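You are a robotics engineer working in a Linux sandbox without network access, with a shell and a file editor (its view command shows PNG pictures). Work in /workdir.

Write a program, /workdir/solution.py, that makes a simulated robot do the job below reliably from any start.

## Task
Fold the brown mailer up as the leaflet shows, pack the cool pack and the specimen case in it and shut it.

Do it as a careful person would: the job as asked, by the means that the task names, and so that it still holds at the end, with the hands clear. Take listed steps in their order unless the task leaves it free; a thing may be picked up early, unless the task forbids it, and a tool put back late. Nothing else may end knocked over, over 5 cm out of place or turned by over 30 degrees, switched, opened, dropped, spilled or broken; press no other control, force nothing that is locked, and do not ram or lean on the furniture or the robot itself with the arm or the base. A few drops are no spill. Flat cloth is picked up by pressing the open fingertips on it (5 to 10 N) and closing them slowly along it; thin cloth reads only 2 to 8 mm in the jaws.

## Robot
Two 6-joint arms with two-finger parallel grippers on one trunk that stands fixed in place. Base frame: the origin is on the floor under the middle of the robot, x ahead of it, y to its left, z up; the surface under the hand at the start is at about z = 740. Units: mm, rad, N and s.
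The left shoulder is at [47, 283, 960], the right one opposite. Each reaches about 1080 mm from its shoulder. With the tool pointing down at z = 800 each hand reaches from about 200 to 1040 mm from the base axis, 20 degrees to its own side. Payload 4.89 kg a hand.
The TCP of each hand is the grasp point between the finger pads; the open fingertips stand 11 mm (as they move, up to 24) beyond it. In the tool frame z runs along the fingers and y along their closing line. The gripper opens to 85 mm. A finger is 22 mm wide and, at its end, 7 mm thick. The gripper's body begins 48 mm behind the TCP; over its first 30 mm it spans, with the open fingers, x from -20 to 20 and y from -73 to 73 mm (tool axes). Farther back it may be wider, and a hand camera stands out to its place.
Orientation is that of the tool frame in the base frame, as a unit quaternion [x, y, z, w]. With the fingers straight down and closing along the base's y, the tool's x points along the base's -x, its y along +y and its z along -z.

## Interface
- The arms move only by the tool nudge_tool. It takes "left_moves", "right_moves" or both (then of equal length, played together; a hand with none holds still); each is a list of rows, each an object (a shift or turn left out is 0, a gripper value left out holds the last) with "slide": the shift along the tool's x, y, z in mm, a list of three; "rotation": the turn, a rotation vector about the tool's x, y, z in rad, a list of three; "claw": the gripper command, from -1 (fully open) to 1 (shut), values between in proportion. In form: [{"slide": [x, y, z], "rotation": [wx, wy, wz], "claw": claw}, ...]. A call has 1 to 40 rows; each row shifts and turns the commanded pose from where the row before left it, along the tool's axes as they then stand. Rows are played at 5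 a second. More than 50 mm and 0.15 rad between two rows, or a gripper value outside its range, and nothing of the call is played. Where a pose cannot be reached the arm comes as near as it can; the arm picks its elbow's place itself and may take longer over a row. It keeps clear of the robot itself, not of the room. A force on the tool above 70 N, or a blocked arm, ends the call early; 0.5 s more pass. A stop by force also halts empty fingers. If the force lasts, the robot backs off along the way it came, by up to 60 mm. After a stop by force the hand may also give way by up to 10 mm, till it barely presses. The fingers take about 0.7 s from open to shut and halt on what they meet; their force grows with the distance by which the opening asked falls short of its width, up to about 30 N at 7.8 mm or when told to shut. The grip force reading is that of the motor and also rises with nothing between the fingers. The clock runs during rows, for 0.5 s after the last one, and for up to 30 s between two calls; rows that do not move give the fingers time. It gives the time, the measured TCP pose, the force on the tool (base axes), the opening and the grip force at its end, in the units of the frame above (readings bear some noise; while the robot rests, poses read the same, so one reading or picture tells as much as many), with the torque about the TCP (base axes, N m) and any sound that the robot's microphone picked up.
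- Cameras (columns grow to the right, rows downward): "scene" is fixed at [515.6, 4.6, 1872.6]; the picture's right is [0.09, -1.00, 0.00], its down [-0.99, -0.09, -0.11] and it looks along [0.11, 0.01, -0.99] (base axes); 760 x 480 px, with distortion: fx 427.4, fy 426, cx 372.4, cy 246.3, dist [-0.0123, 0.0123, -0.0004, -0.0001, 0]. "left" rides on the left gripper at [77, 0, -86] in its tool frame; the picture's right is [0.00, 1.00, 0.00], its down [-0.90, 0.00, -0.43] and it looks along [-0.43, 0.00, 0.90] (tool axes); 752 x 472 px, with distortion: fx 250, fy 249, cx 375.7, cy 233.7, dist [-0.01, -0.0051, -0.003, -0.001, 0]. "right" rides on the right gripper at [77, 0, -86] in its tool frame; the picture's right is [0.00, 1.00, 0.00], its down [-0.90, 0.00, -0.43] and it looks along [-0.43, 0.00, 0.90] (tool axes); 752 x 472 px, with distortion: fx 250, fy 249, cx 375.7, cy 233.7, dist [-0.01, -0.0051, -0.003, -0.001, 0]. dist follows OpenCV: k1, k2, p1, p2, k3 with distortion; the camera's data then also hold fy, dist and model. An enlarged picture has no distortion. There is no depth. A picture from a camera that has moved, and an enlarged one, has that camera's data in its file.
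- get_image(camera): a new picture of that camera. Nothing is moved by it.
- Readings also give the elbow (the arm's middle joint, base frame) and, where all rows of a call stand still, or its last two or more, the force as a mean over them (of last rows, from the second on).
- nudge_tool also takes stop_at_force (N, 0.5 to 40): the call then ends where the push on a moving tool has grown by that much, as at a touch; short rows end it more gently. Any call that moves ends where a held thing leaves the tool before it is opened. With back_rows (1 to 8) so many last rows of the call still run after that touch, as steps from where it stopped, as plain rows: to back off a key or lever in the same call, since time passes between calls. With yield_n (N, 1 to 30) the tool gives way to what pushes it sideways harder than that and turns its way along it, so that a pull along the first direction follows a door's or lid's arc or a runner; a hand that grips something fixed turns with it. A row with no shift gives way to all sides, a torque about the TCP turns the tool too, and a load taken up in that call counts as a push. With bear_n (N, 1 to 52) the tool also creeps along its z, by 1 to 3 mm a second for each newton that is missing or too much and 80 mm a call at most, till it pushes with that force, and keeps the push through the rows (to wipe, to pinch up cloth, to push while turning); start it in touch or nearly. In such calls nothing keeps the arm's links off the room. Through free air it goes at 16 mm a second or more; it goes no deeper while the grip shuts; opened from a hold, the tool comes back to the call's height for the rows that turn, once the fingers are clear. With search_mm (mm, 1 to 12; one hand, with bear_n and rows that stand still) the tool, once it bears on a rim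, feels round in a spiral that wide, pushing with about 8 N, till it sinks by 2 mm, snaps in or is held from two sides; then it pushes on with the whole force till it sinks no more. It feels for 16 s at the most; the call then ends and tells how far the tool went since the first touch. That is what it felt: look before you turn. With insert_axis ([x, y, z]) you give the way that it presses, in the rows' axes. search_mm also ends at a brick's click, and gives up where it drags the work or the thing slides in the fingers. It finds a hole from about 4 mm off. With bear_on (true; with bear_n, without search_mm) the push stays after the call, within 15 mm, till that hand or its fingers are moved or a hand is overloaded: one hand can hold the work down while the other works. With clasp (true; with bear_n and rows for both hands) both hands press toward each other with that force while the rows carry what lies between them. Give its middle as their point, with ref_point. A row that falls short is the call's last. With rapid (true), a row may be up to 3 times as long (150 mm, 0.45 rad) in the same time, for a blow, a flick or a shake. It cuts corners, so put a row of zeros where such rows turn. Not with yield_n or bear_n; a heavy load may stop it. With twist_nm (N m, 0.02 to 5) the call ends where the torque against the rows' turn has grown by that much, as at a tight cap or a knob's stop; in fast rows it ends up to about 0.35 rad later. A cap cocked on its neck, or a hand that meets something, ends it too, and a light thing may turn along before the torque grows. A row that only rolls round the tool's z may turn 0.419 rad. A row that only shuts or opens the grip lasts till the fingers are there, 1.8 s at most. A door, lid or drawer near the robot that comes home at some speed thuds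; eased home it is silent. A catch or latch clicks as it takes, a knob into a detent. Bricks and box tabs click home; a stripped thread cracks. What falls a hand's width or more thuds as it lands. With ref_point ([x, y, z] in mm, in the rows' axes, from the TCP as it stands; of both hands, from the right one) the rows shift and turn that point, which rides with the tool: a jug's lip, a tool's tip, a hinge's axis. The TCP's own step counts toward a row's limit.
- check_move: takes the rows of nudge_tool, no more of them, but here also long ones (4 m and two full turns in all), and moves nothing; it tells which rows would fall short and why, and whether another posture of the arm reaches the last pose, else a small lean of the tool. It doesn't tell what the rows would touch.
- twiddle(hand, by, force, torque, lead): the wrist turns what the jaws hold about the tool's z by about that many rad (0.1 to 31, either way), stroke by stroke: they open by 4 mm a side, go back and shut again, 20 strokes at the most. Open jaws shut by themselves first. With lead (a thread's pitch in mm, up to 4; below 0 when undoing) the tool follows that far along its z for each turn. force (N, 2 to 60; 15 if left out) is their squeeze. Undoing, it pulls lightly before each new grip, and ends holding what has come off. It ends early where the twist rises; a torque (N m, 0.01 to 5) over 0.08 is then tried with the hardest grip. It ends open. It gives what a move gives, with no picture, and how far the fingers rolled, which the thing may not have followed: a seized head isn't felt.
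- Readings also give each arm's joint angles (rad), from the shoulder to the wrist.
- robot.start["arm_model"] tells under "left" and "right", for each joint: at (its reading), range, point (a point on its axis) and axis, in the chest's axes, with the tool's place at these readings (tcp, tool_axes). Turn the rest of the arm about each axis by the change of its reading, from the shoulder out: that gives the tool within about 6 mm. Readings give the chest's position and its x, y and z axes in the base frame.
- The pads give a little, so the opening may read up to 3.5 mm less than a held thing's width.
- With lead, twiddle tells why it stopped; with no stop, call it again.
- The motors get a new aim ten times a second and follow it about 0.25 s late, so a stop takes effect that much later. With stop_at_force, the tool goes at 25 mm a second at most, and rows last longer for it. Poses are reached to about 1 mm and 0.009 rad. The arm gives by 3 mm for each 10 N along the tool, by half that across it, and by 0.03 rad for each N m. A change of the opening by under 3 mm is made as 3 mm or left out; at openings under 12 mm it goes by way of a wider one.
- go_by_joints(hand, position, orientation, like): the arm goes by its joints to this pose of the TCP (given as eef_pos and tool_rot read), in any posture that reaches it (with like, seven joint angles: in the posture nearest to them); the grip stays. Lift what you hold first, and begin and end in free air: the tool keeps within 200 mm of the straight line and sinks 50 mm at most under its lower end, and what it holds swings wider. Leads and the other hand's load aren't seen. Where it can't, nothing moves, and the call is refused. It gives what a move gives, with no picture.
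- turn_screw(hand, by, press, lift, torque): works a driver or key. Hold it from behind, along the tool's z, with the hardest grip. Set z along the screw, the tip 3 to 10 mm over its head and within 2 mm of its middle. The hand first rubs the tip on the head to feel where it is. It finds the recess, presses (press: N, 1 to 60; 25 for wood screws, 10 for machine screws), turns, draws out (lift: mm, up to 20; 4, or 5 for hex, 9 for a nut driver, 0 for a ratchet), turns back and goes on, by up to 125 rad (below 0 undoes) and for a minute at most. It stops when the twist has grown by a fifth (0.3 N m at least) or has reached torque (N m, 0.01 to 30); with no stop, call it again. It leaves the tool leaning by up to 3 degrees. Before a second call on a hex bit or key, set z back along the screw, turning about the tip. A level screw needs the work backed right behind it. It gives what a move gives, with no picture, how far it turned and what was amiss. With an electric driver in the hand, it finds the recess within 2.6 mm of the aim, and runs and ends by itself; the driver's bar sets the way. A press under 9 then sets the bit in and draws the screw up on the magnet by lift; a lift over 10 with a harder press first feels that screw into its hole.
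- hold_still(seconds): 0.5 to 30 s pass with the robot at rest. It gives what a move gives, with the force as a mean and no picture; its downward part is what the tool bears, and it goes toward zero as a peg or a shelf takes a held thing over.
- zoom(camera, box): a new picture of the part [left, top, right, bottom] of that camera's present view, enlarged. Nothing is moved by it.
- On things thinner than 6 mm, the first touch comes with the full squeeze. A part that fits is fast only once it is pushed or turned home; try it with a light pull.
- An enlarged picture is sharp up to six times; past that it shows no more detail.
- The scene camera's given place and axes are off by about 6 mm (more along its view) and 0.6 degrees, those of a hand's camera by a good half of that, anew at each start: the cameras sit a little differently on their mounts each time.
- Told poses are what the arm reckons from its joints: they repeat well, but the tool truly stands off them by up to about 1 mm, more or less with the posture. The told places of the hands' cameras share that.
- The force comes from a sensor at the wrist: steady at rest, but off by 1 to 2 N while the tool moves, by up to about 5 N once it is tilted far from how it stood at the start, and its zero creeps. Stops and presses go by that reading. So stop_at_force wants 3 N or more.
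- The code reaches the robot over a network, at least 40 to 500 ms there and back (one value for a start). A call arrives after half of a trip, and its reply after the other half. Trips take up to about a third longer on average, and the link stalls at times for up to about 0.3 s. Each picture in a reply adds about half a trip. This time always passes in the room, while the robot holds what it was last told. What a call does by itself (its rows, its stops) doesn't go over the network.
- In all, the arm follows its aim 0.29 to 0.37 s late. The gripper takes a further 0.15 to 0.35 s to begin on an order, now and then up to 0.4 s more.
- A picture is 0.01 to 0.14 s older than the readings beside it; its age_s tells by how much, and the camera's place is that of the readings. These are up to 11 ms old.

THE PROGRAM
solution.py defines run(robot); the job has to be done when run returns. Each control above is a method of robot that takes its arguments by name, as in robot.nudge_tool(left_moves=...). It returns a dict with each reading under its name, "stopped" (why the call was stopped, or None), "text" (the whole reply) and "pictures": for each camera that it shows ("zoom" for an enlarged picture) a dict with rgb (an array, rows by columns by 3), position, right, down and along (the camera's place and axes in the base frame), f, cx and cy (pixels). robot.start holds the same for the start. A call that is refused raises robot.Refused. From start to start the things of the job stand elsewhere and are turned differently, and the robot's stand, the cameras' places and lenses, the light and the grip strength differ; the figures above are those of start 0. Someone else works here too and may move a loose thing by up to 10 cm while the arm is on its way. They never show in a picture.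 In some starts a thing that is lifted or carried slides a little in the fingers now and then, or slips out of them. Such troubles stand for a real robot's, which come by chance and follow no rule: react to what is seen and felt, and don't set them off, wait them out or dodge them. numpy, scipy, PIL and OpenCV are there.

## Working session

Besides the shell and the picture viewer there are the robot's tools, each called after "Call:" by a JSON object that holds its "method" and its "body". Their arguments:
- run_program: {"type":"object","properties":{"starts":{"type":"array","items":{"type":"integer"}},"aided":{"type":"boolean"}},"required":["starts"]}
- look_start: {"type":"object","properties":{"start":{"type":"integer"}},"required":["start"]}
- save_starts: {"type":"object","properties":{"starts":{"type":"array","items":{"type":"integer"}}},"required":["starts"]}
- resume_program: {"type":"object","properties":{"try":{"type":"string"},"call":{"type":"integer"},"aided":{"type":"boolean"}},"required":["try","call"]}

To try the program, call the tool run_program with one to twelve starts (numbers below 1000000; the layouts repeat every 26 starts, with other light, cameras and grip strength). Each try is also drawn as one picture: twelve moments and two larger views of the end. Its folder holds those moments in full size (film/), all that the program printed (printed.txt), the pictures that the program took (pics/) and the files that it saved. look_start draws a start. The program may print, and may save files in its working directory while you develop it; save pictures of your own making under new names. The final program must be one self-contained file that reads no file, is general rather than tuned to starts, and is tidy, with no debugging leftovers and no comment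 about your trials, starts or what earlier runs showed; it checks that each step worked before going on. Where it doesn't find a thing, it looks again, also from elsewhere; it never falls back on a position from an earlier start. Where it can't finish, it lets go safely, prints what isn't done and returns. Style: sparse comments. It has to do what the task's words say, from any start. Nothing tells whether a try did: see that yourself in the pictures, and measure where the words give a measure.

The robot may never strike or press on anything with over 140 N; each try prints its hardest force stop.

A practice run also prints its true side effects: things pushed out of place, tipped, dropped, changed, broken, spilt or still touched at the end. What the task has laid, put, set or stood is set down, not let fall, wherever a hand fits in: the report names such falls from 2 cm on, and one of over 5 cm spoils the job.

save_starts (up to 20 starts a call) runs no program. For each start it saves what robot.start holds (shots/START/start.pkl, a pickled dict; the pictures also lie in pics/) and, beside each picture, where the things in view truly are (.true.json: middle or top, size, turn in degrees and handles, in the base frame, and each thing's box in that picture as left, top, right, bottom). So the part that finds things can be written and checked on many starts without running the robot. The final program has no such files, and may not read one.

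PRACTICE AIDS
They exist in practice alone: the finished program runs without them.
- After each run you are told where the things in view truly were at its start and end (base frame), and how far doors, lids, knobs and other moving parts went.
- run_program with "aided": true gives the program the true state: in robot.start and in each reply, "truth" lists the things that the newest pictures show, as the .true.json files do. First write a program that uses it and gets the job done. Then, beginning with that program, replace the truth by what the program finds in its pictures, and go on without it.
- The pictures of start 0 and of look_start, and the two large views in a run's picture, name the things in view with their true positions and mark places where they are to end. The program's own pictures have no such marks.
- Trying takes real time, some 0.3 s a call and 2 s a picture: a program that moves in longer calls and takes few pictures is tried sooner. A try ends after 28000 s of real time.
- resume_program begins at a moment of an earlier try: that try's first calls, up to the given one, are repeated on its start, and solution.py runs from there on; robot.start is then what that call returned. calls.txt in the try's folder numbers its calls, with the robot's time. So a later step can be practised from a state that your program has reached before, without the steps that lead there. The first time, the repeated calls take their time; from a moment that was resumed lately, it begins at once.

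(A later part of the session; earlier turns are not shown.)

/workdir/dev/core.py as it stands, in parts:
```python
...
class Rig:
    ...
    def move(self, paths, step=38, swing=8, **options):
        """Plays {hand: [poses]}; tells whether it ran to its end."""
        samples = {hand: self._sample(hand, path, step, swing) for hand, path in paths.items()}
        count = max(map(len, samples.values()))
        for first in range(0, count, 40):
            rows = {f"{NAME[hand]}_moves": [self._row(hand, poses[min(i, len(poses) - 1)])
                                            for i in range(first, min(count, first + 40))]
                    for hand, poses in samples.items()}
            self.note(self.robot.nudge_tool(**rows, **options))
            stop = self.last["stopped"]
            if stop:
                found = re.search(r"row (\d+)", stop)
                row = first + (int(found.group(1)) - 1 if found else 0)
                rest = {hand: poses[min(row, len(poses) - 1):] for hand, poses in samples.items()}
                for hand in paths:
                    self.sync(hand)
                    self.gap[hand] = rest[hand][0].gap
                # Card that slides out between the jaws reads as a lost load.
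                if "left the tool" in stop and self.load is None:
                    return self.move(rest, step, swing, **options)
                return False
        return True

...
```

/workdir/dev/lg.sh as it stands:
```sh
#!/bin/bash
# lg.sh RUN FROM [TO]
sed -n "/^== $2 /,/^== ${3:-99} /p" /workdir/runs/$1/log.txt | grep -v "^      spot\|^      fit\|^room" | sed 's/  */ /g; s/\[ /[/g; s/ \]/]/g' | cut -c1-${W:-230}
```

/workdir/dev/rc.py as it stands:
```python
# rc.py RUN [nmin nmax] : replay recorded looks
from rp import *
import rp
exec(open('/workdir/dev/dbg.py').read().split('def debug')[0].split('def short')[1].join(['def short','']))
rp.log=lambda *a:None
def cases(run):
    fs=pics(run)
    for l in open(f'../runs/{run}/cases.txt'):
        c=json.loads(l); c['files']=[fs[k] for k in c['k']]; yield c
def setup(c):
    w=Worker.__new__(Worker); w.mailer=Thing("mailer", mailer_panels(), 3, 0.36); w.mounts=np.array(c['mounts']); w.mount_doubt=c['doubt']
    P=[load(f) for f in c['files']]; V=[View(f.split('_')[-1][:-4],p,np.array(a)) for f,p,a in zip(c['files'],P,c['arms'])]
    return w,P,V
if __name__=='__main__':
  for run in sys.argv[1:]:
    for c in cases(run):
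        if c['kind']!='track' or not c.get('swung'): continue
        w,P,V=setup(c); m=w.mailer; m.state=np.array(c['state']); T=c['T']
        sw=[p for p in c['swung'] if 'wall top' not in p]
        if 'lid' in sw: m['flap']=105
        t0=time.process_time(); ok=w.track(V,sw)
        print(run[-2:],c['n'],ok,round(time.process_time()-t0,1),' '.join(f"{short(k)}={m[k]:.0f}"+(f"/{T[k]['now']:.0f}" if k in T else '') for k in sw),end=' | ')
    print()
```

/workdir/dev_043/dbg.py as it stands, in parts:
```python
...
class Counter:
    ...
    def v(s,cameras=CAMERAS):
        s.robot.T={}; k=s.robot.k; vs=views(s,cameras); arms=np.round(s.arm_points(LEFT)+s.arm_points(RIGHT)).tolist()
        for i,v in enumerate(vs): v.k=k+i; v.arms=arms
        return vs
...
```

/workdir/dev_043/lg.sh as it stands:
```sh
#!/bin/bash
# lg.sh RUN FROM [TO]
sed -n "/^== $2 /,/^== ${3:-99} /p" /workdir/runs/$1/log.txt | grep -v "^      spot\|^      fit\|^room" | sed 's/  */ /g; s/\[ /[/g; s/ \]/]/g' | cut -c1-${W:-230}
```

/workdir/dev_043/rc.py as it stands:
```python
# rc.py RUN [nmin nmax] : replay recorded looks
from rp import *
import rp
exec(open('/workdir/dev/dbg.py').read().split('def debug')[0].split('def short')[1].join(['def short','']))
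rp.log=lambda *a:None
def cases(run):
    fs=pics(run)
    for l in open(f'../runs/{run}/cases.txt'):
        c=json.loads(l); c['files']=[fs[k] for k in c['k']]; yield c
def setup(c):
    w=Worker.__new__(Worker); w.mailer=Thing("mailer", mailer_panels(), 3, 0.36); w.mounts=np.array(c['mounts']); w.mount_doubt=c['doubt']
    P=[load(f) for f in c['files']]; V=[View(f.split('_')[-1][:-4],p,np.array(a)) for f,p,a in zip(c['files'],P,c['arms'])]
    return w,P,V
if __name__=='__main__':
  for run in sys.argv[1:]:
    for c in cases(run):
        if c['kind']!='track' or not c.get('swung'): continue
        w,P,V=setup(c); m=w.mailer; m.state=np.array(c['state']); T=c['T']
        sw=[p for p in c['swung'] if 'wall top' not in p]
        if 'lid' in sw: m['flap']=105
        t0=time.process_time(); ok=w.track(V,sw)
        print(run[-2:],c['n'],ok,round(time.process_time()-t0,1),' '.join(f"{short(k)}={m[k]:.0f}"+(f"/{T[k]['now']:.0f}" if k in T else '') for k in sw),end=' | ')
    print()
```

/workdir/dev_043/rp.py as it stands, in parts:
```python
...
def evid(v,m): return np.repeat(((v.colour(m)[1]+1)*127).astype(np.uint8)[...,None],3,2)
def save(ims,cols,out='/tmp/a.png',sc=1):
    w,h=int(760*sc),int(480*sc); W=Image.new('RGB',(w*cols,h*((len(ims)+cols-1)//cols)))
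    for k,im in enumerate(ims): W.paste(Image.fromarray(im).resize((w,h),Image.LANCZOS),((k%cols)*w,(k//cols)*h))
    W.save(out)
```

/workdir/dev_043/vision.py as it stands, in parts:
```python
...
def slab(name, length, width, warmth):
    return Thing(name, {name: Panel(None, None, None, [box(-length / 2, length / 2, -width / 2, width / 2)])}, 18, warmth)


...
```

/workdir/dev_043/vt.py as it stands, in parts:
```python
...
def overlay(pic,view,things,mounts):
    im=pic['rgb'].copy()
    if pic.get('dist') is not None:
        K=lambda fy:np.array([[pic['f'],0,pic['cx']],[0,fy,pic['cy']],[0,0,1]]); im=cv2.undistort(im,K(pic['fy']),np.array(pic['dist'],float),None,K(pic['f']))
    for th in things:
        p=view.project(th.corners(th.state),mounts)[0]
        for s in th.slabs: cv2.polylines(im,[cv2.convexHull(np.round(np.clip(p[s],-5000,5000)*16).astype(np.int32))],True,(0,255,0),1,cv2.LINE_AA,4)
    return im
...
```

Call:
{"method": "run_program", "body": {"starts": [2,6,7,10,17], "aided": true}}

```text
start 2: the program ran to its end; ended at 827 s after 439 calls; force stops 0; side effects: none; picture: runs/043_start2/film.png
truly, at the start (base frame, mm): brown mailer middle [646.0, -74.0, 741.0], turned -97.0 degrees; cool pack middle [779.0, 266.0, 749.0], turned -133.0 degrees; brown mailer inside top [650.0, -74.0, 743.0], turned -97.0 degrees; specimen case middle [857.0, -325.0, 749.0], turned 19.0 degrees; brown mailer right inner wall middle [623.0, -269.0, 741.0], turned to 0.0 degrees (shut 90.0, open 0.0); brown mailer left inner wall middle [669.0, 121.0, 741.0], turned to 0.0 degrees (shut 90.0, open 0.0); brown mailer right wall top middle [627.0, -236.0, 741.0], turned to 0.0 degrees (shut 90.0, open 0.0); brown mailer left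 wall top middle [665.0, 88.0, 741.0], turned to 0.0 degrees (shut 90.0, open 0.0); brown mailer right front ear middle [541.0, -185.0, 741.0], turned to -0.0 degrees (shut 90.0, open 0.0); brown mailer right outer wall middle [631.0, -202.0, 741.0], turned to 0.0 degrees (shut 90.0, open 0.0); brown mailer left outer wall middle [661.0, 54.0, 741.0], turned to 0.0 degrees (shut 90.0, open 0.0); brown mailer left front ear middle [570.0, 58.0, 741.0], turned to -0.0 degrees (shut 90.0, open 0.0); brown mailer left back ear middle [750.0, 37.0, 741.0], turned to 0.0 degrees (shut 90.0, open 0.0); brown mailer right back ear middle [721.0, -206.0, 741.0], turned to 0.0 degrees (shut 90.0, open 0.0); brown mailer front wall middle [555.0, -63.0, 741.0], turned to 0.0 degrees (shut 90.0, open 0.0); brown mailer left lid wing middle [841.0, 13.0, 741.0], turned to 0.0 degrees (shut 90.0, open 0.0)
truly, at the end (base frame, mm): brown mailer middle [646.0, -3.0, 741.0], turned -91.0 degrees; brown mailer right wall top middle [644.0, -99.0, 803.0], turned to 89.4 degrees (shut 90.0, open 0.0); brown mailer left wall top middle [648.0, 92.0, 803.0], turned to 90.3 degrees (shut 90.0, open 0.0); brown mailer right outer wall middle [644.0, -102.0, 772.0], turned to 89.5 degrees (shut 90.0, open 0.0); brown mailer left outer wall middle [648.0, 95.0, 772.0], turned to 89.6 degrees (shut 90.0, open 0.0); brown mailer right lid wing middle [644.0, -89.0, 779.0], turned to 94.6 degrees (shut 90.0, open 0.0); brown mailer left lid wing middle [647.0, 81.0, 779.0], turned to 96.0 degrees (shut 90.0, open 0.0); brown mailer right inner wall middle [644.0, -95.0, 773.0], turned to 89.9 degrees (shut 90.0, open 0.0); brown mailer left inner wall middle [647.0, 88.0, 772.0], turned to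 89.0 degrees (shut 90.0, open 0.0); brown mailer lid middle [646.0, -3.0, 801.0], turned to 90.0 degrees (shut 90.0, open 0.0); brown mailer tuck flap middle [587.0, -2.0, 773.0], turned to 89.6 degrees (shut 90.0, open 0.0); brown mailer front wall middle [584.0, -2.0, 772.0], turned to 89.2 degrees (shut 90.0, open 0.0); brown mailer back wall middle [707.0, -5.0, 772.0], turned to 91.1 degrees (shut 90.0, open 0.0)
truly, parts that move: brown mailer right inner wall turns from 90 (shut) to 0 (open) degrees: 0 at the start, 0 to 122.9 on the way, 89.9 at the end; brown mailer left inner wall turns from 90 (shut) to 0 (open) degrees: 0 at the start, 0 to 127.2 on the way, 89 at the end; brown mailer right wall top turns from 90 (shut) to 0 (open) degrees: 0 at the start, -1 to 90.5 on the way, 89.4 at the end; brown mailer left wall top turns from 90 (shut) to 0 (open) degrees: 0 at the start, -1.1 to 91.5 on the way, 90.3 at the end; brown mailer right front ear turns from 90 (shut) to 0 (open) degrees: -0 at the start, -0 to 146.5 on the way, 89.5 at the end; brown mailer right outer wall turns from 90 (shut) to 0 (open) degrees: 0 at the start, -0.1 to 92.5 on the way, 89.5 at the end; brown mailer left outer wall turns from 90 (shut) to 0 (open) degrees: 0 at the start, -0.1 to 90.5 on the way, 89.6 at the end; brown mailer left front ear turns from 90 (shut) to 0 (open) degrees: -0 at the start, -0 to 150.3 on the way, 89.5 at the end

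start 6: the program ran to its end; ended at 846 s after 458 calls; force stops 0; side effects: none; picture: runs/043_start6/film.png
truly, at the start (base frame, mm): brown mailer middle [814.0, -95.0, 741.0], turned 152.0 degrees; cool pack middle [770.0, 295.0, 749.0], turned 41.0 degrees; brown mailer inside top [812.0, -98.0, 743.0], turned 152.0 degrees; specimen case middle [861.0, -498.0, 749.0], turned 49.0 degrees
truly, at the end (base frame, mm): brown mailer left wall top middle [665.0, 97.0, 802.0], turned to 90.6 degrees (shut 90.0, open 0.0); brown mailer right wall top middle [661.0, -93.0, 803.0], turned to 89.9 degrees (shut 90.0, open 0.0); brown mailer left outer wall middle [665.0, 100.0, 772.0], turned to 89.6 degrees (shut 90.0, open 0.0); brown mailer right outer wall middle [661.0, -97.0, 772.0], turned to 89.5 degrees (shut 90.0, open 0.0); brown mailer left lid wing middle [665.0, 87.0, 778.0], turned to 94.1 degrees (shut 90.0, open 0.0); brown mailer left inner wall middle [665.0, 93.0, 772.0], turned to 88.7 degrees (shut 90.0, open 0.0); brown mailer right lid wing middle [661.0, -83.0, 778.0], turned to 96.0 degrees (shut 90.0, open 0.0); brown mailer right inner wall middle [661.0, -89.0, 773.0], turned to 89.5 degrees (shut 90.0, open 0.0); brown mailer lid middle [663.0, 2.0, 800.0], turned to 91.1 degrees (shut 90.0, open 0.0); brown mailer front wall middle [601.0, 3.0, 772.0], turned to 89.3 degrees (shut 90.0, open 0.0); brown mailer tuck flap middle [604.0, 3.0, 771.0], turned to 88.5 degrees (shut 90.0, open 0.0); brown mailer back wall middle [724.0, 1.0, 772.0], turned to 91.2 degrees (shut 90.0, open 0.0)
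truly, parts that move: brown mailer right lid wing turns from 90 (shut) to 0 (open) degrees: 0 at the start, 0 to 163.1 on the way, 96 at the end; brown mailer right back ear turns from 90 (shut) to 0 (open) degrees: 0 at the start, -2.7 to 147.3 on the way, 89.5 at the end; brown mailer lid turns from 90 (shut) to 0 (open) degrees: -0 at the start, -1.4 to 91.1 on the way, 91.1 at the end; brown mailer tuck flap turns from 90 (shut) to 0 (open) degrees: -0 at the start, -0 to 124 on the way, 88.5 at the end; brown mailer back wall turns from 90 (shut) to 0 (open) degrees: -0 at the start, -0 to 136.3 on the way, 91.2 at the end; brown mailer right outer wall turns from 90 (shut) to 0 (open) degrees: 0 at the start, -0.1 to 93.3 on the way, 89.5 at the end; brown mailer right wall top turns from 90 (shut) to 0 (open) degrees: 0 at the start, -1.1 to 91 on the way, 89.9 at the end; brown mailer right inner wall turns from 90 (shut) to 0 (open) degrees: 0 at the start, 0 to 122.1 on the way, 89.5 at the end

start 7: the program ran to its end; ended at 939 s after 472 calls; force stops 0; side effects: none; picture: runs/043_start7/film.png
truly, at the start (base frame, mm): brown mailer middle [698.0, -195.0, 741.0], turned 115.0 degrees; cool pack middle [745.0, 175.0, 749.0], turned -68.0 degrees; brown mailer inside top [695.0, -196.0, 743.0], turned 115.0 degrees; specimen case middle [626.0, -496.0, 749.0], turned 85.0 degrees; brown mailer right inner wall middle [616.0, -17.0, 741.0], turned to 0.0 degrees (shut 90.0, open 0.0); brown mailer right wall top middle [630.0, -47.0, 741.0], turned to 0.0 degrees (shut 90.0, open 0.0); brown mailer left lid wing middle [578.0, -371.0, 741.0], turned to 0.0 degrees (shut 90.0, open 0.0); brown mailer right front ear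 middle [729.0, -45.0, 741.0], turned to -0.0 degrees (shut 90.0, open 0.0); brown mailer right outer wall middle [644.0, -78.0, 741.0], turned to 0.0 degrees (shut 90.0, open 0.0); brown mailer left back ear middle [667.0, -344.0, 741.0], turned to 0.0 degrees (shut 90.0, open 0.0); brown mailer lid middle [533.0, -271.0, 741.0], turned to -0.0 degrees (shut 90.0, open 0.0); brown mailer tuck flap middle [454.0, -308.0, 741.0], turned to -0.0 degrees (shut 90.0, open 0.0); brown mailer right back ear middle [564.0, -122.0, 741.0], turned to 0.0 degrees (shut 90.0, open 0.0); brown mailer back wall middle [615.0, -233.0, 741.0], turned to -0.0 degrees (shut 90.0, open 0.0); brown mailer left outer wall middle [752.0, -312.0, 741.0], turned to 0.0 degrees (shut 90.0, open 0.0); brown mailer left wall top middle [767.0, -342.0, 741.0], turned to 0.0 degrees (shut 90.0, open 0.0)
truly, at the end (base frame, mm): brown mailer left wall top middle [652.0, 93.0, 802.0], turned to 92.8 degrees (shut 90.0, open 0.0); brown mailer right wall top middle [644.0, -98.0, 802.0], turned to 90.7 degrees (shut 90.0, open 0.0); brown mailer left outer wall middle [652.0, 96.0, 772.0], turned to 89.6 degrees (shut 90.0, open 0.0); brown mailer right outer wall middle [644.0, -101.0, 772.0], turned to 89.5 degrees (shut 90.0, open 0.0); brown mailer left lid wing middle [652.0, 82.0, 778.0], turned to 95.3 degrees (shut 90.0, open 0.0); brown mailer right lid wing middle [644.0, -88.0, 778.0], turned to 94.1 degrees (shut 90.0, open 0.0); brown mailer left inner wall middle [652.0, 89.0, 772.0], turned to 86.5 degrees (shut 90.0, open 0.0); brown mailer right inner wall middle [644.0, -94.0, 772.0], turned to 88.7 degrees (shut 90.0, open 0.0); brown mailer lid middle [648.0, -3.0, 800.0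], turned to 91.0 degrees (shut 90.0, open 0.0); brown mailer front wall middle [586.0, 0.0, 772.0], turned to 89.2 degrees (shut 90.0, open 0.0); brown mailer tuck flap middle [589.0, 0.0, 771.0], turned to 88.5 degrees (shut 90.0, open 0.0); brown mailer back wall middle [709.0, -5.0, 772.0], turned to 91.2 degrees (shut 90.0, open 0.0)
truly, parts that move: brown mailer right inner wall turns from 90 (shut) to 0 (open) degrees: 0 at the start, 0 to 132.7 on the way, 88.7 at the end; brown mailer right wall top turns from 90 (shut) to 0 (open) degrees: 0 at the start, -0.9 to 92 on the way, 90.7 at the end; brown mailer left lid wing turns from 90 (shut) to 0 (open) degrees: 0 at the start, 0 to 161.3 on the way, 95.3 at the end; brown mailer right front ear turns from 90 (shut) to 0 (open) degrees: -0 at the start, -0 to 147.3 on the way, 89.5 at the end; brown mailer right outer wall turns from 90 (shut) to 0 (open) degrees: 0 at the start, 0 to 91 on the way, 89.5 at the end; brown mailer left back ear turns from 90 (shut) to 0 (open) degrees: 0 at the start, -1.7 to 145.1 on the way, 89.5 at the end; brown mailer lid turns from 90 (shut) to 0 (open) degrees: -0 at the start, -1.8 to 91 on the way, 91 at the end; brown mailer tuck flap turns from 90 (shut) to 0 (open) degrees: -0 at the start, -0 to 124.3 on the way, 88.5 at the end

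start 10: the program ran to its end; ended at 783 s after 441 calls; force stops 0; side effects: none; picture: runs/043_start10/film.png
truly, at the start (base frame, mm): brown mailer middle [656.0, 47.0, 741.0], turned -54.0 degrees; cool pack middle [765.0, 372.0, 749.0], turned -121.0 degrees; brown mailer inside top [659.0, 50.0, 743.0], turned -54.0 degrees; specimen case middle [634.0, -235.0, 749.0], turned -120.0 degrees; brown mailer left lid wing middle [738.0, 244.0, 741.0], turned to 0.0 degrees (shut 90.0, open 0.0); brown mailer right front ear middle [656.0, -105.0, 741.0], turned to -0.0 degrees (shut 90.0, open 0.0); brown mailer left back ear middle [656.0, 200.0, 741.0], turned to 0.0 degrees (shut 90.0, open 0.0); brown mailer front wall middle [582.0, -7.0, 741.0], turned to 0.0 degrees (shut 90.0, open 0.0); brown mailer left inner wall middle [539.0, 205.0, 741.0], turned to 0.0 degrees (shut 90.0, open 0.0); brown mailer left wall top middle [559.0, 178.0, 741.0], turned to 0.0 degrees (shut 90.0, open 0.0); brown mailer left outer wall middle [579.0, 151.0, 741.0], turned to 0.0 degrees (shut 90.0, open 0.0); brown mailer right outer wall middle [733.0, -57.0, 741.0], turned to 0.0 degrees (shut 90.0, open 0.0); brown mailer right wall top middle [753.0, -84.0, 741.0], turned to 0.0 degrees (shut 90.0, open 0.0); brown mailer right inner wall middle [772.0, -111.0, 741.0], turned to 0.0 degrees (shut 90.0, open 0.0); brown mailer tuck flap middle [872.0, 207.0, 741.0], turned to -0.0 degrees (shut 90.0, open 0.0); brown mailer lid middle [803.0, 156.0, 741.0], turned to -0.0 degrees (shut 90.0, open 0.0)
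truly, at the end (base frame, mm): brown mailer left wall top middle [640.0, 96.0, 803.0], turned to 89.0 degrees (shut 90.0, open 0.0); brown mailer right wall top middle [653.0, -94.0, 802.0], turned to 91.3 degrees (shut 90.0, open 0.0); brown mailer left outer wall middle [640.0, 99.0, 772.0], turned to 89.6 degrees (shut 90.0, open 0.0); brown mailer right outer wall middle [653.0, -98.0, 772.0], turned to 89.6 degrees (shut 90.0, open 0.0); brown mailer left lid wing middle [641.0, 86.0, 778.0], turned to 94.9 degrees (shut 90.0, open 0.0); brown mailer right lid wing middle [652.0, -84.0, 778.0], turned to 94.8 degrees (shut 90.0, open 0.0); brown mailer left inner wall middle [640.0, 92.0, 773.0], turned to 90.3 degrees (shut 90.0, open 0.0); brown mailer right inner wall middle [652.0, -91.0, 772.0], turned to 88.0 degrees (shut 90.0, open 0.0); brown mailer lid middle [647.0, 1.0, 801.0], turned to 90.7 degrees (shut 90.0, open 0.0); brown mailer front wall middle [585.0, -3.0, 772.0], turned to 89.2 degrees (shut 90.0, open 0.0); brown mailer tuck flap middle [588.0, -3.0, 772.0], turned to 88.9 degrees (shut 90.0, open 0.0); brown mailer back wall middle [707.0, 5.0, 772.0], turned to 91.2 degrees (shut 90.0, open 0.0)
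truly, parts that move: brown mailer left lid wing turns from 90 (shut) to 0 (open) degrees: 0 at the start, 0 to 161.6 on the way, 94.9 at the end; brown mailer right front ear turns from 90 (shut) to 0 (open) degrees: -0 at the start, -0 to 150.3 on the way, 89.5 at the end; brown mailer left back ear turns from 90 (shut) to 0 (open) degrees: 0 at the start, -1.6 to 145.4 on the way, 89.5 at the end; brown mailer front wall turns from 90 (shut) to 0 (open) degrees: 0 at the start, 0 to 132.2 on the way, 89.2 at the end; brown mailer left inner wall turns from 90 (shut) to 0 (open) degrees: 0 at the start, 0 to 127.1 on the way, 90.3 at the end; brown mailer left wall top turns from 90 (shut) to 0 (open) degrees: 0 at the start, -0.9 to 90.2 on the way, 89 at the end; brown mailer left outer wall turns from 90 (shut) to 0 (open) degrees: 0 at the start, -0.1 to 90.5 on the way, 89.6 at the end; brown mailer right outer wall turns from 90 (shut) to 0 (open) degrees: 0 at the start, 0 to 91.2 on the way, 89.6 at the end

start 17: the program ran to its end; ended at 789 s after 436 calls; force stops 0; side effects: none; picture: runs/043_start17/film.png
truly, at the start (base frame, mm): brown mailer middle [702.0, 129.0, 741.0], turned -113.0 degrees; cool pack middle [615.0, 495.0, 749.0], turned -76.0 degrees; brown mailer inside top [706.0, 128.0, 743.0], turned -113.0 degrees; specimen case middle [691.0, -221.0, 749.0], turned 58.0 degrees; brown mailer right inner wall middle [627.0, -52.0, 741.0], turned to 0.0 degrees (shut 90.0, open 0.0); brown mailer right wall top middle [640.0, -21.0, 741.0], turned to 0.0 degrees (shut 90.0, open 0.0); brown mailer right front ear middle [572.0, 52.0, 741.0], turned to -0.0 degrees (shut 90.0, open 0.0); brown mailer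 right outer wall middle [653.0, 10.0, 741.0], turned to 0.0 degrees (shut 90.0, open 0.0); brown mailer right back ear middle [739.0, -18.0, 741.0], turned to 0.0 degrees (shut 90.0, open 0.0); brown mailer left front ear middle [666.0, 277.0, 741.0], turned to -0.0 degrees (shut 90.0, open 0.0); brown mailer left inner wall middle [778.0, 310.0, 741.0], turned to 0.0 degrees (shut 90.0, open 0.0); brown mailer front wall middle [618.0, 165.0, 741.0], turned to 0.0 degrees (shut 90.0, open 0.0); brown mailer left wall top middle [765.0, 280.0, 741.0], turned to 0.0 degrees (shut 90.0, open 0.0); brown mailer left outer wall middle [752.0, 249.0, 741.0], turned to 0.0 degrees (shut 90.0, open 0.0); brown mailer right lid wing middle [830.0, -42.0, 741.0], turned to 0.0 degrees (shut 90.0, open 0.0); brown mailer back wall middle [787.0, 94.0, 741.0], turned to -0.0 degrees (shut 90.0, open 0.0)
truly, at the end (base frame, mm): brown mailer left wall top middle [638.0, 102.0, 802.0], turned to 90.8 degrees (shut 90.0, open 0.0); brown mailer right wall top middle [642.0, -88.0, 803.0], turned to 87.0 degrees (shut 90.0, open 0.0); brown mailer left outer wall middle [638.0, 106.0, 772.0], turned to 89.6 degrees (shut 90.0, open 0.0); brown mailer right outer wall middle [642.0, -91.0, 772.0], turned to 89.6 degrees (shut 90.0, open 0.0); brown mailer left lid wing middle [638.0, 92.0, 778.0], turned to 95.4 degrees (shut 90.0, open 0.0); brown mailer left inner wall middle [638.0, 98.0, 772.0], turned to 88.5 degrees (shut 90.0, open 0.0); brown mailer right lid wing middle [642.0, -78.0, 778.0], turned to 94.7 degrees (shut 90.0, open 0.0); brown mailer right inner wall middle [642.0, -84.0, 773.0], turned to 92.3 degrees (shut 90.0, open 0.0); brown mailer lid middle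 [640.0, 7.0, 800.0], turned to 91.0 degrees (shut 90.0, open 0.0); brown mailer front wall middle [578.0, 6.0, 772.0], turned to 89.1 degrees (shut 90.0, open 0.0); brown mailer tuck flap middle [581.0, 6.0, 771.0], turned to 88.6 degrees (shut 90.0, open 0.0); brown mailer back wall middle [701.0, 8.0, 772.0], turned to 91.2 degrees (shut 90.0, open 0.0)
truly, parts that move: brown mailer right inner wall turns from 90 (shut) to 0 (open) degrees: 0 at the start, 0 to 123.6 on the way, 92.3 at the end; brown mailer right wall top turns from 90 (shut) to 0 (open) degrees: 0 at the start, -1 to 88.3 on the way, 87 at the end; brown mailer right front ear turns from 90 (shut) to 0 (open) degrees: -0 at the start, -0 to 150.5 on the way, 89.5 at the end; brown mailer right outer wall turns from 90 (shut) to 0 (open) degrees: 0 at the start, -0.1 to 91.5 on the way, 89.6 at the end; brown mailer right back ear turns from 90 (shut) to 0 (open) degrees: 0 at the start, -1.8 to 145.8 on the way, 89.5 at the end; brown mailer left front ear turns from 90 (shut) to 0 (open) degrees: -0 at the start, -0 to 152.5 on the way, 89.5 at the end; brown mailer left inner wall turns from 90 (shut) to 0 (open) degrees: 0 at the start, 0 to 126.4 on the way, 88.5 at the end; brown mailer front wall turns from 90 (shut) to 0 (open) degrees: 0 at the start, 0 to 133.3 on the way, 89.1 at the end
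```

```bash
cd /workdir/runs; cp -r ../dev /workdir/dev_043; for s in 2 6 7 10 17; do echo "--- $s"; grep -c "^      fit" 043_start$s/log.txt; grep "^      fit" 043_start$s/log.txt | awk '{print $2}' | sort -n | head -4 | tr '\n' ' '; echo; grep "LOST\|False\|   #" 043_start$s/log.txt | grep -v "click\|left the tool" | cut -c1-170; W=110 ../dev/lg.sh 043_start$s 11 13 | grep "palm\|click" | sed 's/bw=.. fw=.. //; s/nudge_tool//' ; W=110 ../dev/lg.sh 043_start$s 18 | grep "tucked\|down\|up \|closed"; done
```

```text
--- 2
41
0.16 0.87 0.93 0.93 
[263] palm 12 18 [94.4 18.1 17.8] F [2. -0.5 16.9] g 13.3 3.3 riw=112 row=90 rwt=64
[267] palm 0 42 [95.9 18.2 17.] F [10. -1.4 39.5] g 9.5 22.5 riw=110 row=90 rwt=70
 # 268  ['heard: click, click']
[269] palm 12 46 [93.7 17.9 14.1] F [2. -0.1 34.] g 12.2 1.3 riw=91 row=90 rwt=90
[289] palm 12 18 [-93.3 18.4 18.7] F [-0.2 -1. 18.2] g 13.7 2.5 liw=122 low=90 lwt=52 lid=-1
[293] palm 0 42 [-95.4 18.2 17.5] F [-6.1 -1.8 42.2] g 9.5 22.7 liw=119 low=90 lwt=61 lid=-1
[295] palm 12 46 [-93.7 17.3 15.1] F [-2.7 1.4 37.7] g 12.5 0.4 liw=110 low=90 lwt=69 lid=-1
[301] palm 12 18 [-93.9 17.7 16.] F [-1.7 2.5 19.2] g 12.5 0.1 liw=108 low=90 lwt=69 lid=-1
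 # 304  ['heard: click, click']
[305] palm 0 42 [-95.6 17.9 14.8] F [-7.9 -1.5 42.1] g 9.5 22.3 liw=100 low=90 lwt=81 lid=-1
[307] palm 12 51 [-94.2 17.2 12.9] F [-5.4 0.3 37.2] g 12.2 1.1 liw=89 low=90 lwt=92 lid=-1
[426] tucked [20.1 -17.5 83.3] F [-1.6 -2.1 6.5] g 51.7 3.8 bw=91 flap=124 fw=90 liw=89 lwt=90 lid=59
[428] down [20.4 -35.7 69.6] F [0.1 1.6 2.9] g 74.9 1.4 bw=91 flap=94 fw=89 liw=89 low=90 lwt=90 lid=85
[430] up [21. -37.4 125.5] F [0.5 0.4 0.] g 0.0 19.2 bw=91 flap=94 fw=89 liw=89 low=90 lwt=90 lid=85
[432] closed t 818.5 l [20.9 -37.6 61.4] F[0.2 1.6 2.9] g0.0 | r [102.9 -14.8 60.6] F[-0.1 -5.1 34.5] g0.0
--- 6
43
0.03 0.91 0.93 0.93 
[4] specimen case False [700.   0. 740. -90.] err [-161.  498.    0.   41.    0.]
[32] specimen case False [ 862.  -499.4  740.    48.9] err [ 1.  -1.4  0.  -0.1  0. ]
[47] specimen case False [ 860.3 -497.7  740.    50.4] err [-0.7  0.3  0.   1.4  0. ]
[360] specimen case False [ 861.9 -498.9  740.    49. ] err [ 0.9 -0.9  0.  -0.   0. ]
[267] palm 12 18 [94.1 18.2 18.3] F [2.9 -0.4 13.9] g 12.4 2.0 riw=116 row=90 rwt=60
[271] palm 0 42 [95.2 18.2 17.6] F [7.2 -1.6 38.3] g 9.6 16.8 riw=116 row=90 rwt=64
[273] palm 12 46 [94.1 17.6 16.1] F [3.8 0. 34.9] g 12.0 1.0 riw=109 row=90 rwt=69
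[279] palm 12 18 [94.2 17.9 17.1] F [2.6 -0.7 16.7] g 11.6 0.5 riw=108 row=90 rwt=70
[283] palm 0 42 [94.7 18.2 15.9] F [6.3 2.1 36.] g 9.6 27.6 riw=104 row=90 rwt=76
 # 284  ['heard: click, click']
[285] palm 12 51 [93.6 17.9 14.] F [4.2 2.7 33.5] g 12.4 0.3 riw=92 row=90 rwt=89
[306] palm 12 18 [-94. 17.4 19.] F [-2. 3.5 17.7] g 12.4 3.0 liw=122 low=90 lwt=54
[310] palm 0 42 [-95.8 17.6 18.2] F [-6.2 -0.3 38.2] g 9.2 27.9 liw=119 low=90 lwt=61
 # 311  ['heard: click, click']
[312] palm 12 46 [-94.1 16.9 14.] F [-2.6 2.7 33.2] g 12.8 1.4 liw=89 low=90 lwt=92
[446] tucked [19.8 -17.4 82.6] F [0.8 -0.7 5.9] g 51.6 3.6 bw=91 flap=124 fw=90 liw=89 lwt=91 lid=61
[448] down [19.5 -35.1 69.1] F [0.8 3.5 4.2] g 75.2 2.9 bw=91 flap=93 fw=89 liw=89 lwt=91 lid=87
[450] up [19.5 -37.2 124.] F [0.2 0.9 0.2] g 0.0 23.3 bw=91 flap=93 fw=89 liw=89 lwt=91 lid=87
[452] closed t 838.3 l [19.8 -37.1 60.6] F[0.2 2.2 3.2] g0.0 | r [102. -14.7 61.4] F[0.1 -7.1 34.5] g0.0
--- 7
48
0.04 0.06 0.86 0.9 
[4] specimen case False [700.   0. 740. -90.] err [ 74. 496.   0.   5.   0.]
[33] specimen case False [ 627.  -495.7  740.    85.2] err [1.  0.3 0.  0.2 0. ]
[48] specimen case False [ 626.7 -495.9  740.    85.5] err [0.7 0.1 0.  0.5 0. ]
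[64] specimen case False [ 625.6 -494.1  740.    85.3] err [-0.4  1.9  0.   0.3  0. ]
[81] specimen case False [ 625.8 -495.5  740.    85.5] err [-0.2  0.5  0.   0.5  0. ]
[303] palm 12 18 [93.6 17.8 18.6] F [1. -1.7 13.3] g 12.0 2.7 riw=120 row=90 rwt=56
[307] palm 0 42 [94.3 18.2 18.2] F [2.5 -2.8 37.2] g 9.6 26.5 riw=119 row=90 rwt=61
 # 308  ['heard: click, click']
[309] palm 12 46 [92.8 17.8 13.9] F [-1. -0.5 30.] g 12.5 0.7 riw=88 row=90 rwt=92
[332] palm 12 18 [-93.9 18. 16.8] F [-1.5 -2.6 20.8] g 12.5 3.0 liw=107 low=90 lwt=70 lid=-1
[336] palm 0 42 [-95.5 18.2 16.8] F [-4.6 -2.7 42.2] g 9.6 28.0 liw=110 low=90 lwt=70 lid=-1
 # 337  ['heard: click, click']
[338] palm 12 46 [-93.9 17.8 13.8] F [-0.7 -2.2 37.4] g 12.5 0.5 liw=86 low=90 lwt=94 lid=-1
[460] tucked [19.1 -18.2 81.6] F [-0.5 -0.1 3.8] g 51.2 3.3 bw=91 flap=124 fw=90 liw=86 lwt=93 lid=62
[462] down [19.3 -36.1 69.3] F [-0.7 0.9 4.7] g 75.1 1.8 bw=91 flap=93 fw=89 liw=86 lwt=93 lid=86
[464] up [20.7 -38.2 124.8] F [0.1 0.4 -0.5] g 0.0 29.3 bw=91 flap=93 fw=89 liw=86 lwt=93 lid=86
[466] closed t 930.9 l [19.9 -38.2 60.3] F[-0.2 -0.3 1.9] g0.0 | r [102.8 -14.1 61.] F[0.5 -8.8 35.4] g0.0
--- 10
41
0.09 0.92 0.92 0.93 
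[273] palm 12 18 [92.7 18.3 17.] F [-1.3 0.6 16.6] g 12.5 0.9 riw=107 row=90 rwt=70
 # 276  ['heard: click, click']
[277] palm 0 42 [94.1 18.2 15.7] F [3. 0.5 37.5] g 9.7 21.4 riw=100 row=90 rwt=80
[279] palm 12 46 [93.2 17.7 14.2] F [0.5 1.8 34.] g 11.6 0.1 riw=88 row=90 rwt=93
[301] palm 12 18 [-93.5 16.4 17.9] F [0.5 1.8 18.3] g 12.7 2.3 liw=116 low=90 lwt=60 lid=-1
[305] palm 0 42 [-95.3 16.4 17.] F [-7.3 1.1 40.7] g 9.7 24.4 liw=113 low=90 lwt=67 lid=-1
 # 306  ['heard: click, click']
[307] palm 12 46 [-93.3 15.7 13.5] F [-0.6 2.9 35.1] g 12.7 1.3 liw=90 low=90 lwt=90 lid=-1
[429] tucked [20.7 -15.7 82.4] F [0.8 2.3 5.1] g 51.9 4.7 bw=91 flap=126 fw=90 liw=90 lwt=89 lid=59
[431] down [20.4 -34.7 68.8] F [-0.3 1. 5.6] g 75.2 1.7 bw=91 flap=93 fw=89 liw=90 lwt=89 lid=86
[433] up [19.9 -36.8 124.6] F [-0. 0.9 0.3] g 0.0 17.9 bw=91 flap=93 fw=89 liw=90 lwt=89 lid=86
[435] closed t 776.2 l [20.5 -36.6 60.6] F[0.4 1.7 3.1] g0.0 | r [103.3 -14.7 60.9] F[1.3 -6. 34.2] g0.0
--- 17
41
0.1 0.71 0.74 0.78 
[240] palm 12 18 [92.6 17.3 18.2] F [-1.5 -1.2 16.6] g 12.7 1.8 riw=120 row=90 rwt=56
[244] palm 0 42 [93.9 17.1 17.2] F [5.3 -5.3 41.] g 9.6 19.9 riw=115 row=90 rwt=65
[246] palm 12 46 [92.3 16.4 15.3] F [-0.7 -1. 38.3] g 13.6 2.8 riw=106 row=90 rwt=69
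[252] palm 12 18 [92.7 17.4 16.6] F [1.7 -2.9 19.7] g 12.1 0.3 riw=108 row=90 rwt=70
[255] palm 0 42 [94. 17.4 16.3] F [5.9 -3.3 34.2] g 9.6 24.3 riw=110 row=90 rwt=71
 # 256  ['heard: click, click']
[257] palm 12 51 [92.5 17. 14.] F [-0.3 -0.5 27.9] g 12.4 0.1 riw=92 row=90 rwt=88
[276] palm 12 18 [-92.6 17.3 18.7] F [1. 1. 19.3] g 12.7 1.6 liw=122 low=90 lwt=54 lid=-1
[280] palm 0 42 [-94.6 17.2 17.9] F [-5.6 -2.1 43.1] g 9.3 24.9 liw=118 low=90 lwt=61 lid=-1
[282] palm 12 46 [-93. 16.5 15.7] F [-2.8 -0.2 39.3] g 12.7 1.2 liw=107 low=90 lwt=69 lid=-1
[288] palm 12 18 [-93.4 17.2 16.7] F [-2.3 1. 21.7] g 12.4 0.0 liw=108 low=90 lwt=69 lid=-1
 # 291  ['heard: click, click']
[292] palm 0 42 [-94.6 17.2 15.3] F [-5.2 -1.1 41.9] g 9.6 24.9 liw=100 low=90 lwt=81 lid=-1
[294] palm 12 51 [-93.1 16.7 13.6] F [-1.4 1.2 38.8] g 12.4 0.0 liw=89 low=90 lwt=92 lid=-1
[423] tucked [20.4 -17.9 82.3] F [-1.6 -2. 6.1] g 49.6 3.9 bw=91 flap=125 fw=90 liw=88 lwt=91 lid=62
[425] down [20.4 -36.1 68.5] F [0.3 0.7 5.] g 75.6 1.5 bw=91 flap=92 fw=89 liw=88 lwt=91 lid=87
[427] up [20.5 -38.1 124.1] F [-0. -0.1 0.2] g 0.0 19.3 bw=91 flap=92 fw=89 liw=88 lwt=91 lid=87
[429] closed t 781.6 l [20.2 -38.2 60.2] F[-0.3 0.7 3.] g0.0 | r [103.2 -14.4 60.6] F[-0.9 -4.9 34.9] g0.0
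```

```bash
cd /workdir/runs; for s in 7 6; do W=150 ../dev/lg.sh 043_start$s 0 1 | grep -v "cool pack\|specimen case\|gripped\|down" | sed 's/np.float64//g; s/array//g; s/\([0-9]\.[0-9]\)[0-9]*/\1/g'; done; grep -h "spot specimen" 043_start7/log.txt | head -8;  grep -h "slid\|packed" 04[13]_start*/log.txt | tr -s ' ' | sed 's/\([0-9]\.[0-9]\)[0-9]*/\1/g' | paste - - - -
```

```text
== 0 lay the blank out call 0 t 0 real 0
[4] t2 seen [697.8 -194.7 -245.2] err [-0.2 -0. 0.] 
edge 478.0 foot 968.0
stroke 86 Stroke(start=([652.5, -215.7, 740.]), end=([691., 0., 740.]), yaw=(-245.1), angle=(69.8
[25] t39 seen [698.6 -193.9 -245.1] err [0.6 1.1 -0.1] 
[27] pressed t 44.3 l [13.1 49.7 0.1] F[-2.1 0.5 2.7] g0.0 | r [390.6 -138. -0.1] F[0.1 -0.6 -0.2] g0.0
[28] dragged t 51.0 l [-110.9 -138.7 1.6] F[0.2 0.7 -0.3] g0.0 | r [188.4 161.3 2.8] F[-1. -3.2 4.7] g0.0
[33] t55 seen [774.8 -34.4 -211.1] err [-0.2 0.6 -0.1] 
stroke 84 Stroke(start=([748.9, -77.2, 740.]), end=([681., 0., 740.]), yaw=(-211.1), angle=(37.8
[40] t66 seen [774.4 -34.2 -211.2] err [-0.6 0.8 -0.2] 
[42] pressed t 71.2 l [-116.2 20.7 -0.] F[-3. -0.5 3.4] g0.0 | r [299.5 83.4 -0.] F[0.5 -0.4 -0.4] g0.0
[43] dragged t 75.5 l [-105.1 -152.9 2.1] F[0.2 0.5 -0.5] g0.0 | r [185.8 159. 2.9] F[-0.1 -0.8 -0.3] g0.0
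[48] t79 seen [682.8 51.2 -175.5] err [-1.2 1.2 0.5] 
stroke 1 Stroke(start=([686.7, 1.4, 740.]), end=([685.3, 0. , 740.]), yaw=(-175.5), angle=(85.5
[56] t90 seen [683.7 51.1 -175.6] err [-0.3 1.1 0.4] 
[58] pressed t 95.4 l [-136.4 194. -0.] F[-1.8 1.3 2.3] g0.0 | r [199.6 -48.3 -0.] F[-0.2 -0.3 -0.2] g0.0
[59] dragged t 103.6 l [-167.4 -94.1 3.2] F[-0.3 0.1 -0.7] g0.0 | r [99.8 238.2 3.3] F[-1.3 -1.3 0.8] g0.0
[64] t108 seen [641.1 -9.3 -98.7] err [-0.9 -0.3 0.2] 
stroke 1 Stroke(start=([690.5, -16.9, 740.]), end=([681.5, 0. , 740.]), yaw=(-98.6), angle=(8.6
[72] t118 seen [640.7 -9.4 -98.7] err [-1.3 -0.4 0.2] 
[74] pressed t 123.0 l [-164.2 -58.5 0.2] F[-0.6 0. 0.3] g0.0 | r [182.7 41.5 -0.] F[1.5 0.8 2.] g0.0
[75] dragged t 125.0 l [-167.4 -96.8 3.2] F[0.1 0.3 -0.3] g0.0 | r [166.7 60.8 1.8] F[-0.5 -0.4 0.] g0.0
[81] t130 seen [639.4 -0.8 -93.4] err [-0.6 -0.5 -0.2] 
[90] t139 seen [639.3 -0.7 -93.4] err [-0.7 -0.3 -0.2] 
[94] t146 seen [640.4 -0.6 -93.4] err [0.4 -0.2 -0.2] 
== 1 bend a wing call 94 t 145.6 real 357
== 0 lay the blank out call 0 t 0 real 0
[4] t4 seen [812.5 -94. -207.6] err [-1.5 1. 0.4] 
edge 572.0 foot 1088.0
stroke 79 Stroke(start=([789.3, -138.3, 740.]), end=([700., 0., 740.]), yaw=(-207.6), angle=(39.2
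[24] t34 seen [811.5 -95.5 -207.7] err [-2.5 -0.5 0.3] 
[26] pressed t 39.1 l [-50.5 48.5 0.5] F[-1.4 -0.2 3.] g0.0 | r [361.2 137.3 -0.1] F[1. 1.3 2.9] g0.0
[27] dragged t 44.4 l [-90.6 -143.9 2.8] F[0.4 0.1 0.4] g0.0 | r [174.8 193.8 3.1] F[-0.6 0.1 0.4] g0.0
[32] t48 seen [698.8 51.5 -170.7] err [-3.2 1.5 0.3] 
stroke 1 Stroke(start=([706.9, 2.1, 740.]), end=([703.1, 0. , 740.]), yaw=(-170.6), angle=(80.6
[39] t56 seen [700.2 48.8 -170.8] err [-1.8 -1.2 0.2] 
[41] pressed t 60.2 l [-150.2 201.7 0.7] F[-1.6 0.9 2.5] g0.0 | r [206.3 -11.1 0.1] F[0. 0.2 0.8] g0.0
[42] dragged t 67.9 l [-166.6 -76.9 2.3] F[0.4 0.5 0.5] g0.0 | r [99.9 256.7 3.8] F[-0.5 -0.2 0.] g0.0
[47] t72 seen [653. 2.5 -91.5] err [-2. 0.5 0.4] 
[55] t78 seen [653.1 2.4 -91.5] err [-1.9 0.4 0.4] 
[58] t83 seen [654.6 2.2 -91.6] err [-0.4 0.2 0.3] 
== 1 bend a wing call 58 t 82.8 real 191
      spot specimen case 0.0 0 -1.15
      spot specimen case 0.1 60 -0.02
      spot specimen case 0.0 0 -1.15
      spot specimen case 0.9 276 0.92
      spot specimen case 0.63 402 0.1
      spot specimen case 0.63 402 0.1
      spot specimen case 0.9 264 0.92
      spot specimen case 0.63 396 0.08
slid [0.9 2.2 0. ] -0.2	packed [-21.3 -1.2 3. ] 89.7	slid [-1. 0.5 0. ] 0.0	packed [21.2 1.6 3. ] 89.8
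slid [1. 0.2 0. ] 0.3	packed [-21.7 0.1 3. ] 90.0	slid [-0.8 0.5 0. ] -0.3	packed [22.1 2.5 3. ] 89.8
slid [-0.1 -0.2 0. ] 0.2	packed [-22.3 8.7 3. ] 89.8	slid [-0. 0.9 0. ] 0.1	packed [22.2 1.5 3. ] 90.2
slid [0.3 0. 0. ] -0.5	packed [-21.8 -0.9 3. ] 89.7	slid [-0.6 1.6 0. ] -0.3	packed [21.4 2.1 3. ] 89.5
slid [1.3 2.9 0. ] -0.4	packed [-21. -1.2 3. ] 89.5	slid [-1.6 1. 0. ] -0.4	packed [20.3 2.1 3. ] 89.6
packed [-192. -17.7 3. ] 97.7	slid [-0. 1.1 0. ] 0.4	packed [-22.2 -1.2 3. ] 90.2	slid [-0.4 2.1 0. ] -0.4
packed [21.8 0.6 3. ] 89.4	slid [-0.2 1.3 0. ] -0.9	packed [-21.7 -0.5 3. ] 89.3	slid [-0.9 3. 0. ] -0.4
packed [21.1 1.3 3. ] 89.4			
```

```bash
cd /workdir/runs; W=140 ../dev/lg.sh 043_start7 13 14 | grep -v seen; W=140 ../dev/lg.sh 043_start2 13 14 | grep -v seen; cd ../dev; cat > t5.py <<'E'
from rc import *
cs=[c for c in cases('043_start7') if c['kind']=='spot' and c['name']=='specimen case']
c=[c for c in cs if c['n']==33][0]; w,P,V=setup(c); it=slab("specimen case", 88, 44, 1.25); it.state=np.array(c['state'])
save([overlay(p,v,[it],w.mounts) for p,v in zip(P,V) if v.slot!=6]+[evid(v,it) for v in V if v.slot!=6],2,sc=0.7)
E
python3 t5.py
```

```text
== 13 pack the cool pack call 346 t 677.1 real 1759
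[350] cool pack True [736.2 400.3 740. -3.2] err [-1.8 0.3 0. -3.2 0.]
[353] cool pack True [739.3 400.6 740. 1.3] err [1.3 0.6 0. 1.3 0.]
[357] gripped t 695.0 l [-407.5 74.5 4.6] F[-0.3 0.2 -0.6] g52.5 | r [210.4 -50.3 210.] F[0.1 -1.1 -0.2] g0.0
[361] cool pack True [650.7 19. 816. -3.7] err [2.7 0. -5. -0.7 0.]
slid [-0.2 1.3 0.] -0.9514802414421761
[363] down t 708.1 l [-21.8 1.8 3.9] F[-0.1 0.4 0.6] g52.5 | r [210.2 -50.3 210.1] F[0.2 -1.5 0.9] g0.0
[367] cool pack True [645.9 18.8 743. -3.4] err [-1.1 -0.2 0. -0.4 0.]
packed [-21.7 -0.5 3.] 89.37953735769588
== 14 pack the specimen case call 371 t 720.1 real 1844
== 13 pack the cool pack call 315 t 588.1 real 1440
[319] cool pack True [785.1 398.7 740. -0.] err [0.1 -1.3 0. -0. 0.]
[323] cool pack True [785.7 399.7 740. 1.4] err [0.7 -0.3 0. 1.4 0.]
[326] gripped t 604.3 l [-405.8 135.4 4.9] F[0.4 0.1 -1.] g52.4 | r [209.5 -50.6 210.3] F[-0.6 0.3 1.1] g0.0
[330] cool pack True [649.2 17. 816. -1.5] err [2.2 0. -5. 0.5 0.]
slid [1.3 2.9 0.] -0.41749458289752206
[332] down t 617.0 l [-21.3 0.8 3.5] F[0.2 0.1 1.3] g52.4 | r [209.5 -50.6 210.3] F[-0.3 0.6 1.4] g0.0
[336] cool pack True [642.2 17.4 743. -1.4] err [-1.8 0.4 0. 0.6 0.]
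packed [-21. -1.2 3.] 89.59654629653585
== 14 pack the specimen case call 340 t 627.3 real 1516
```

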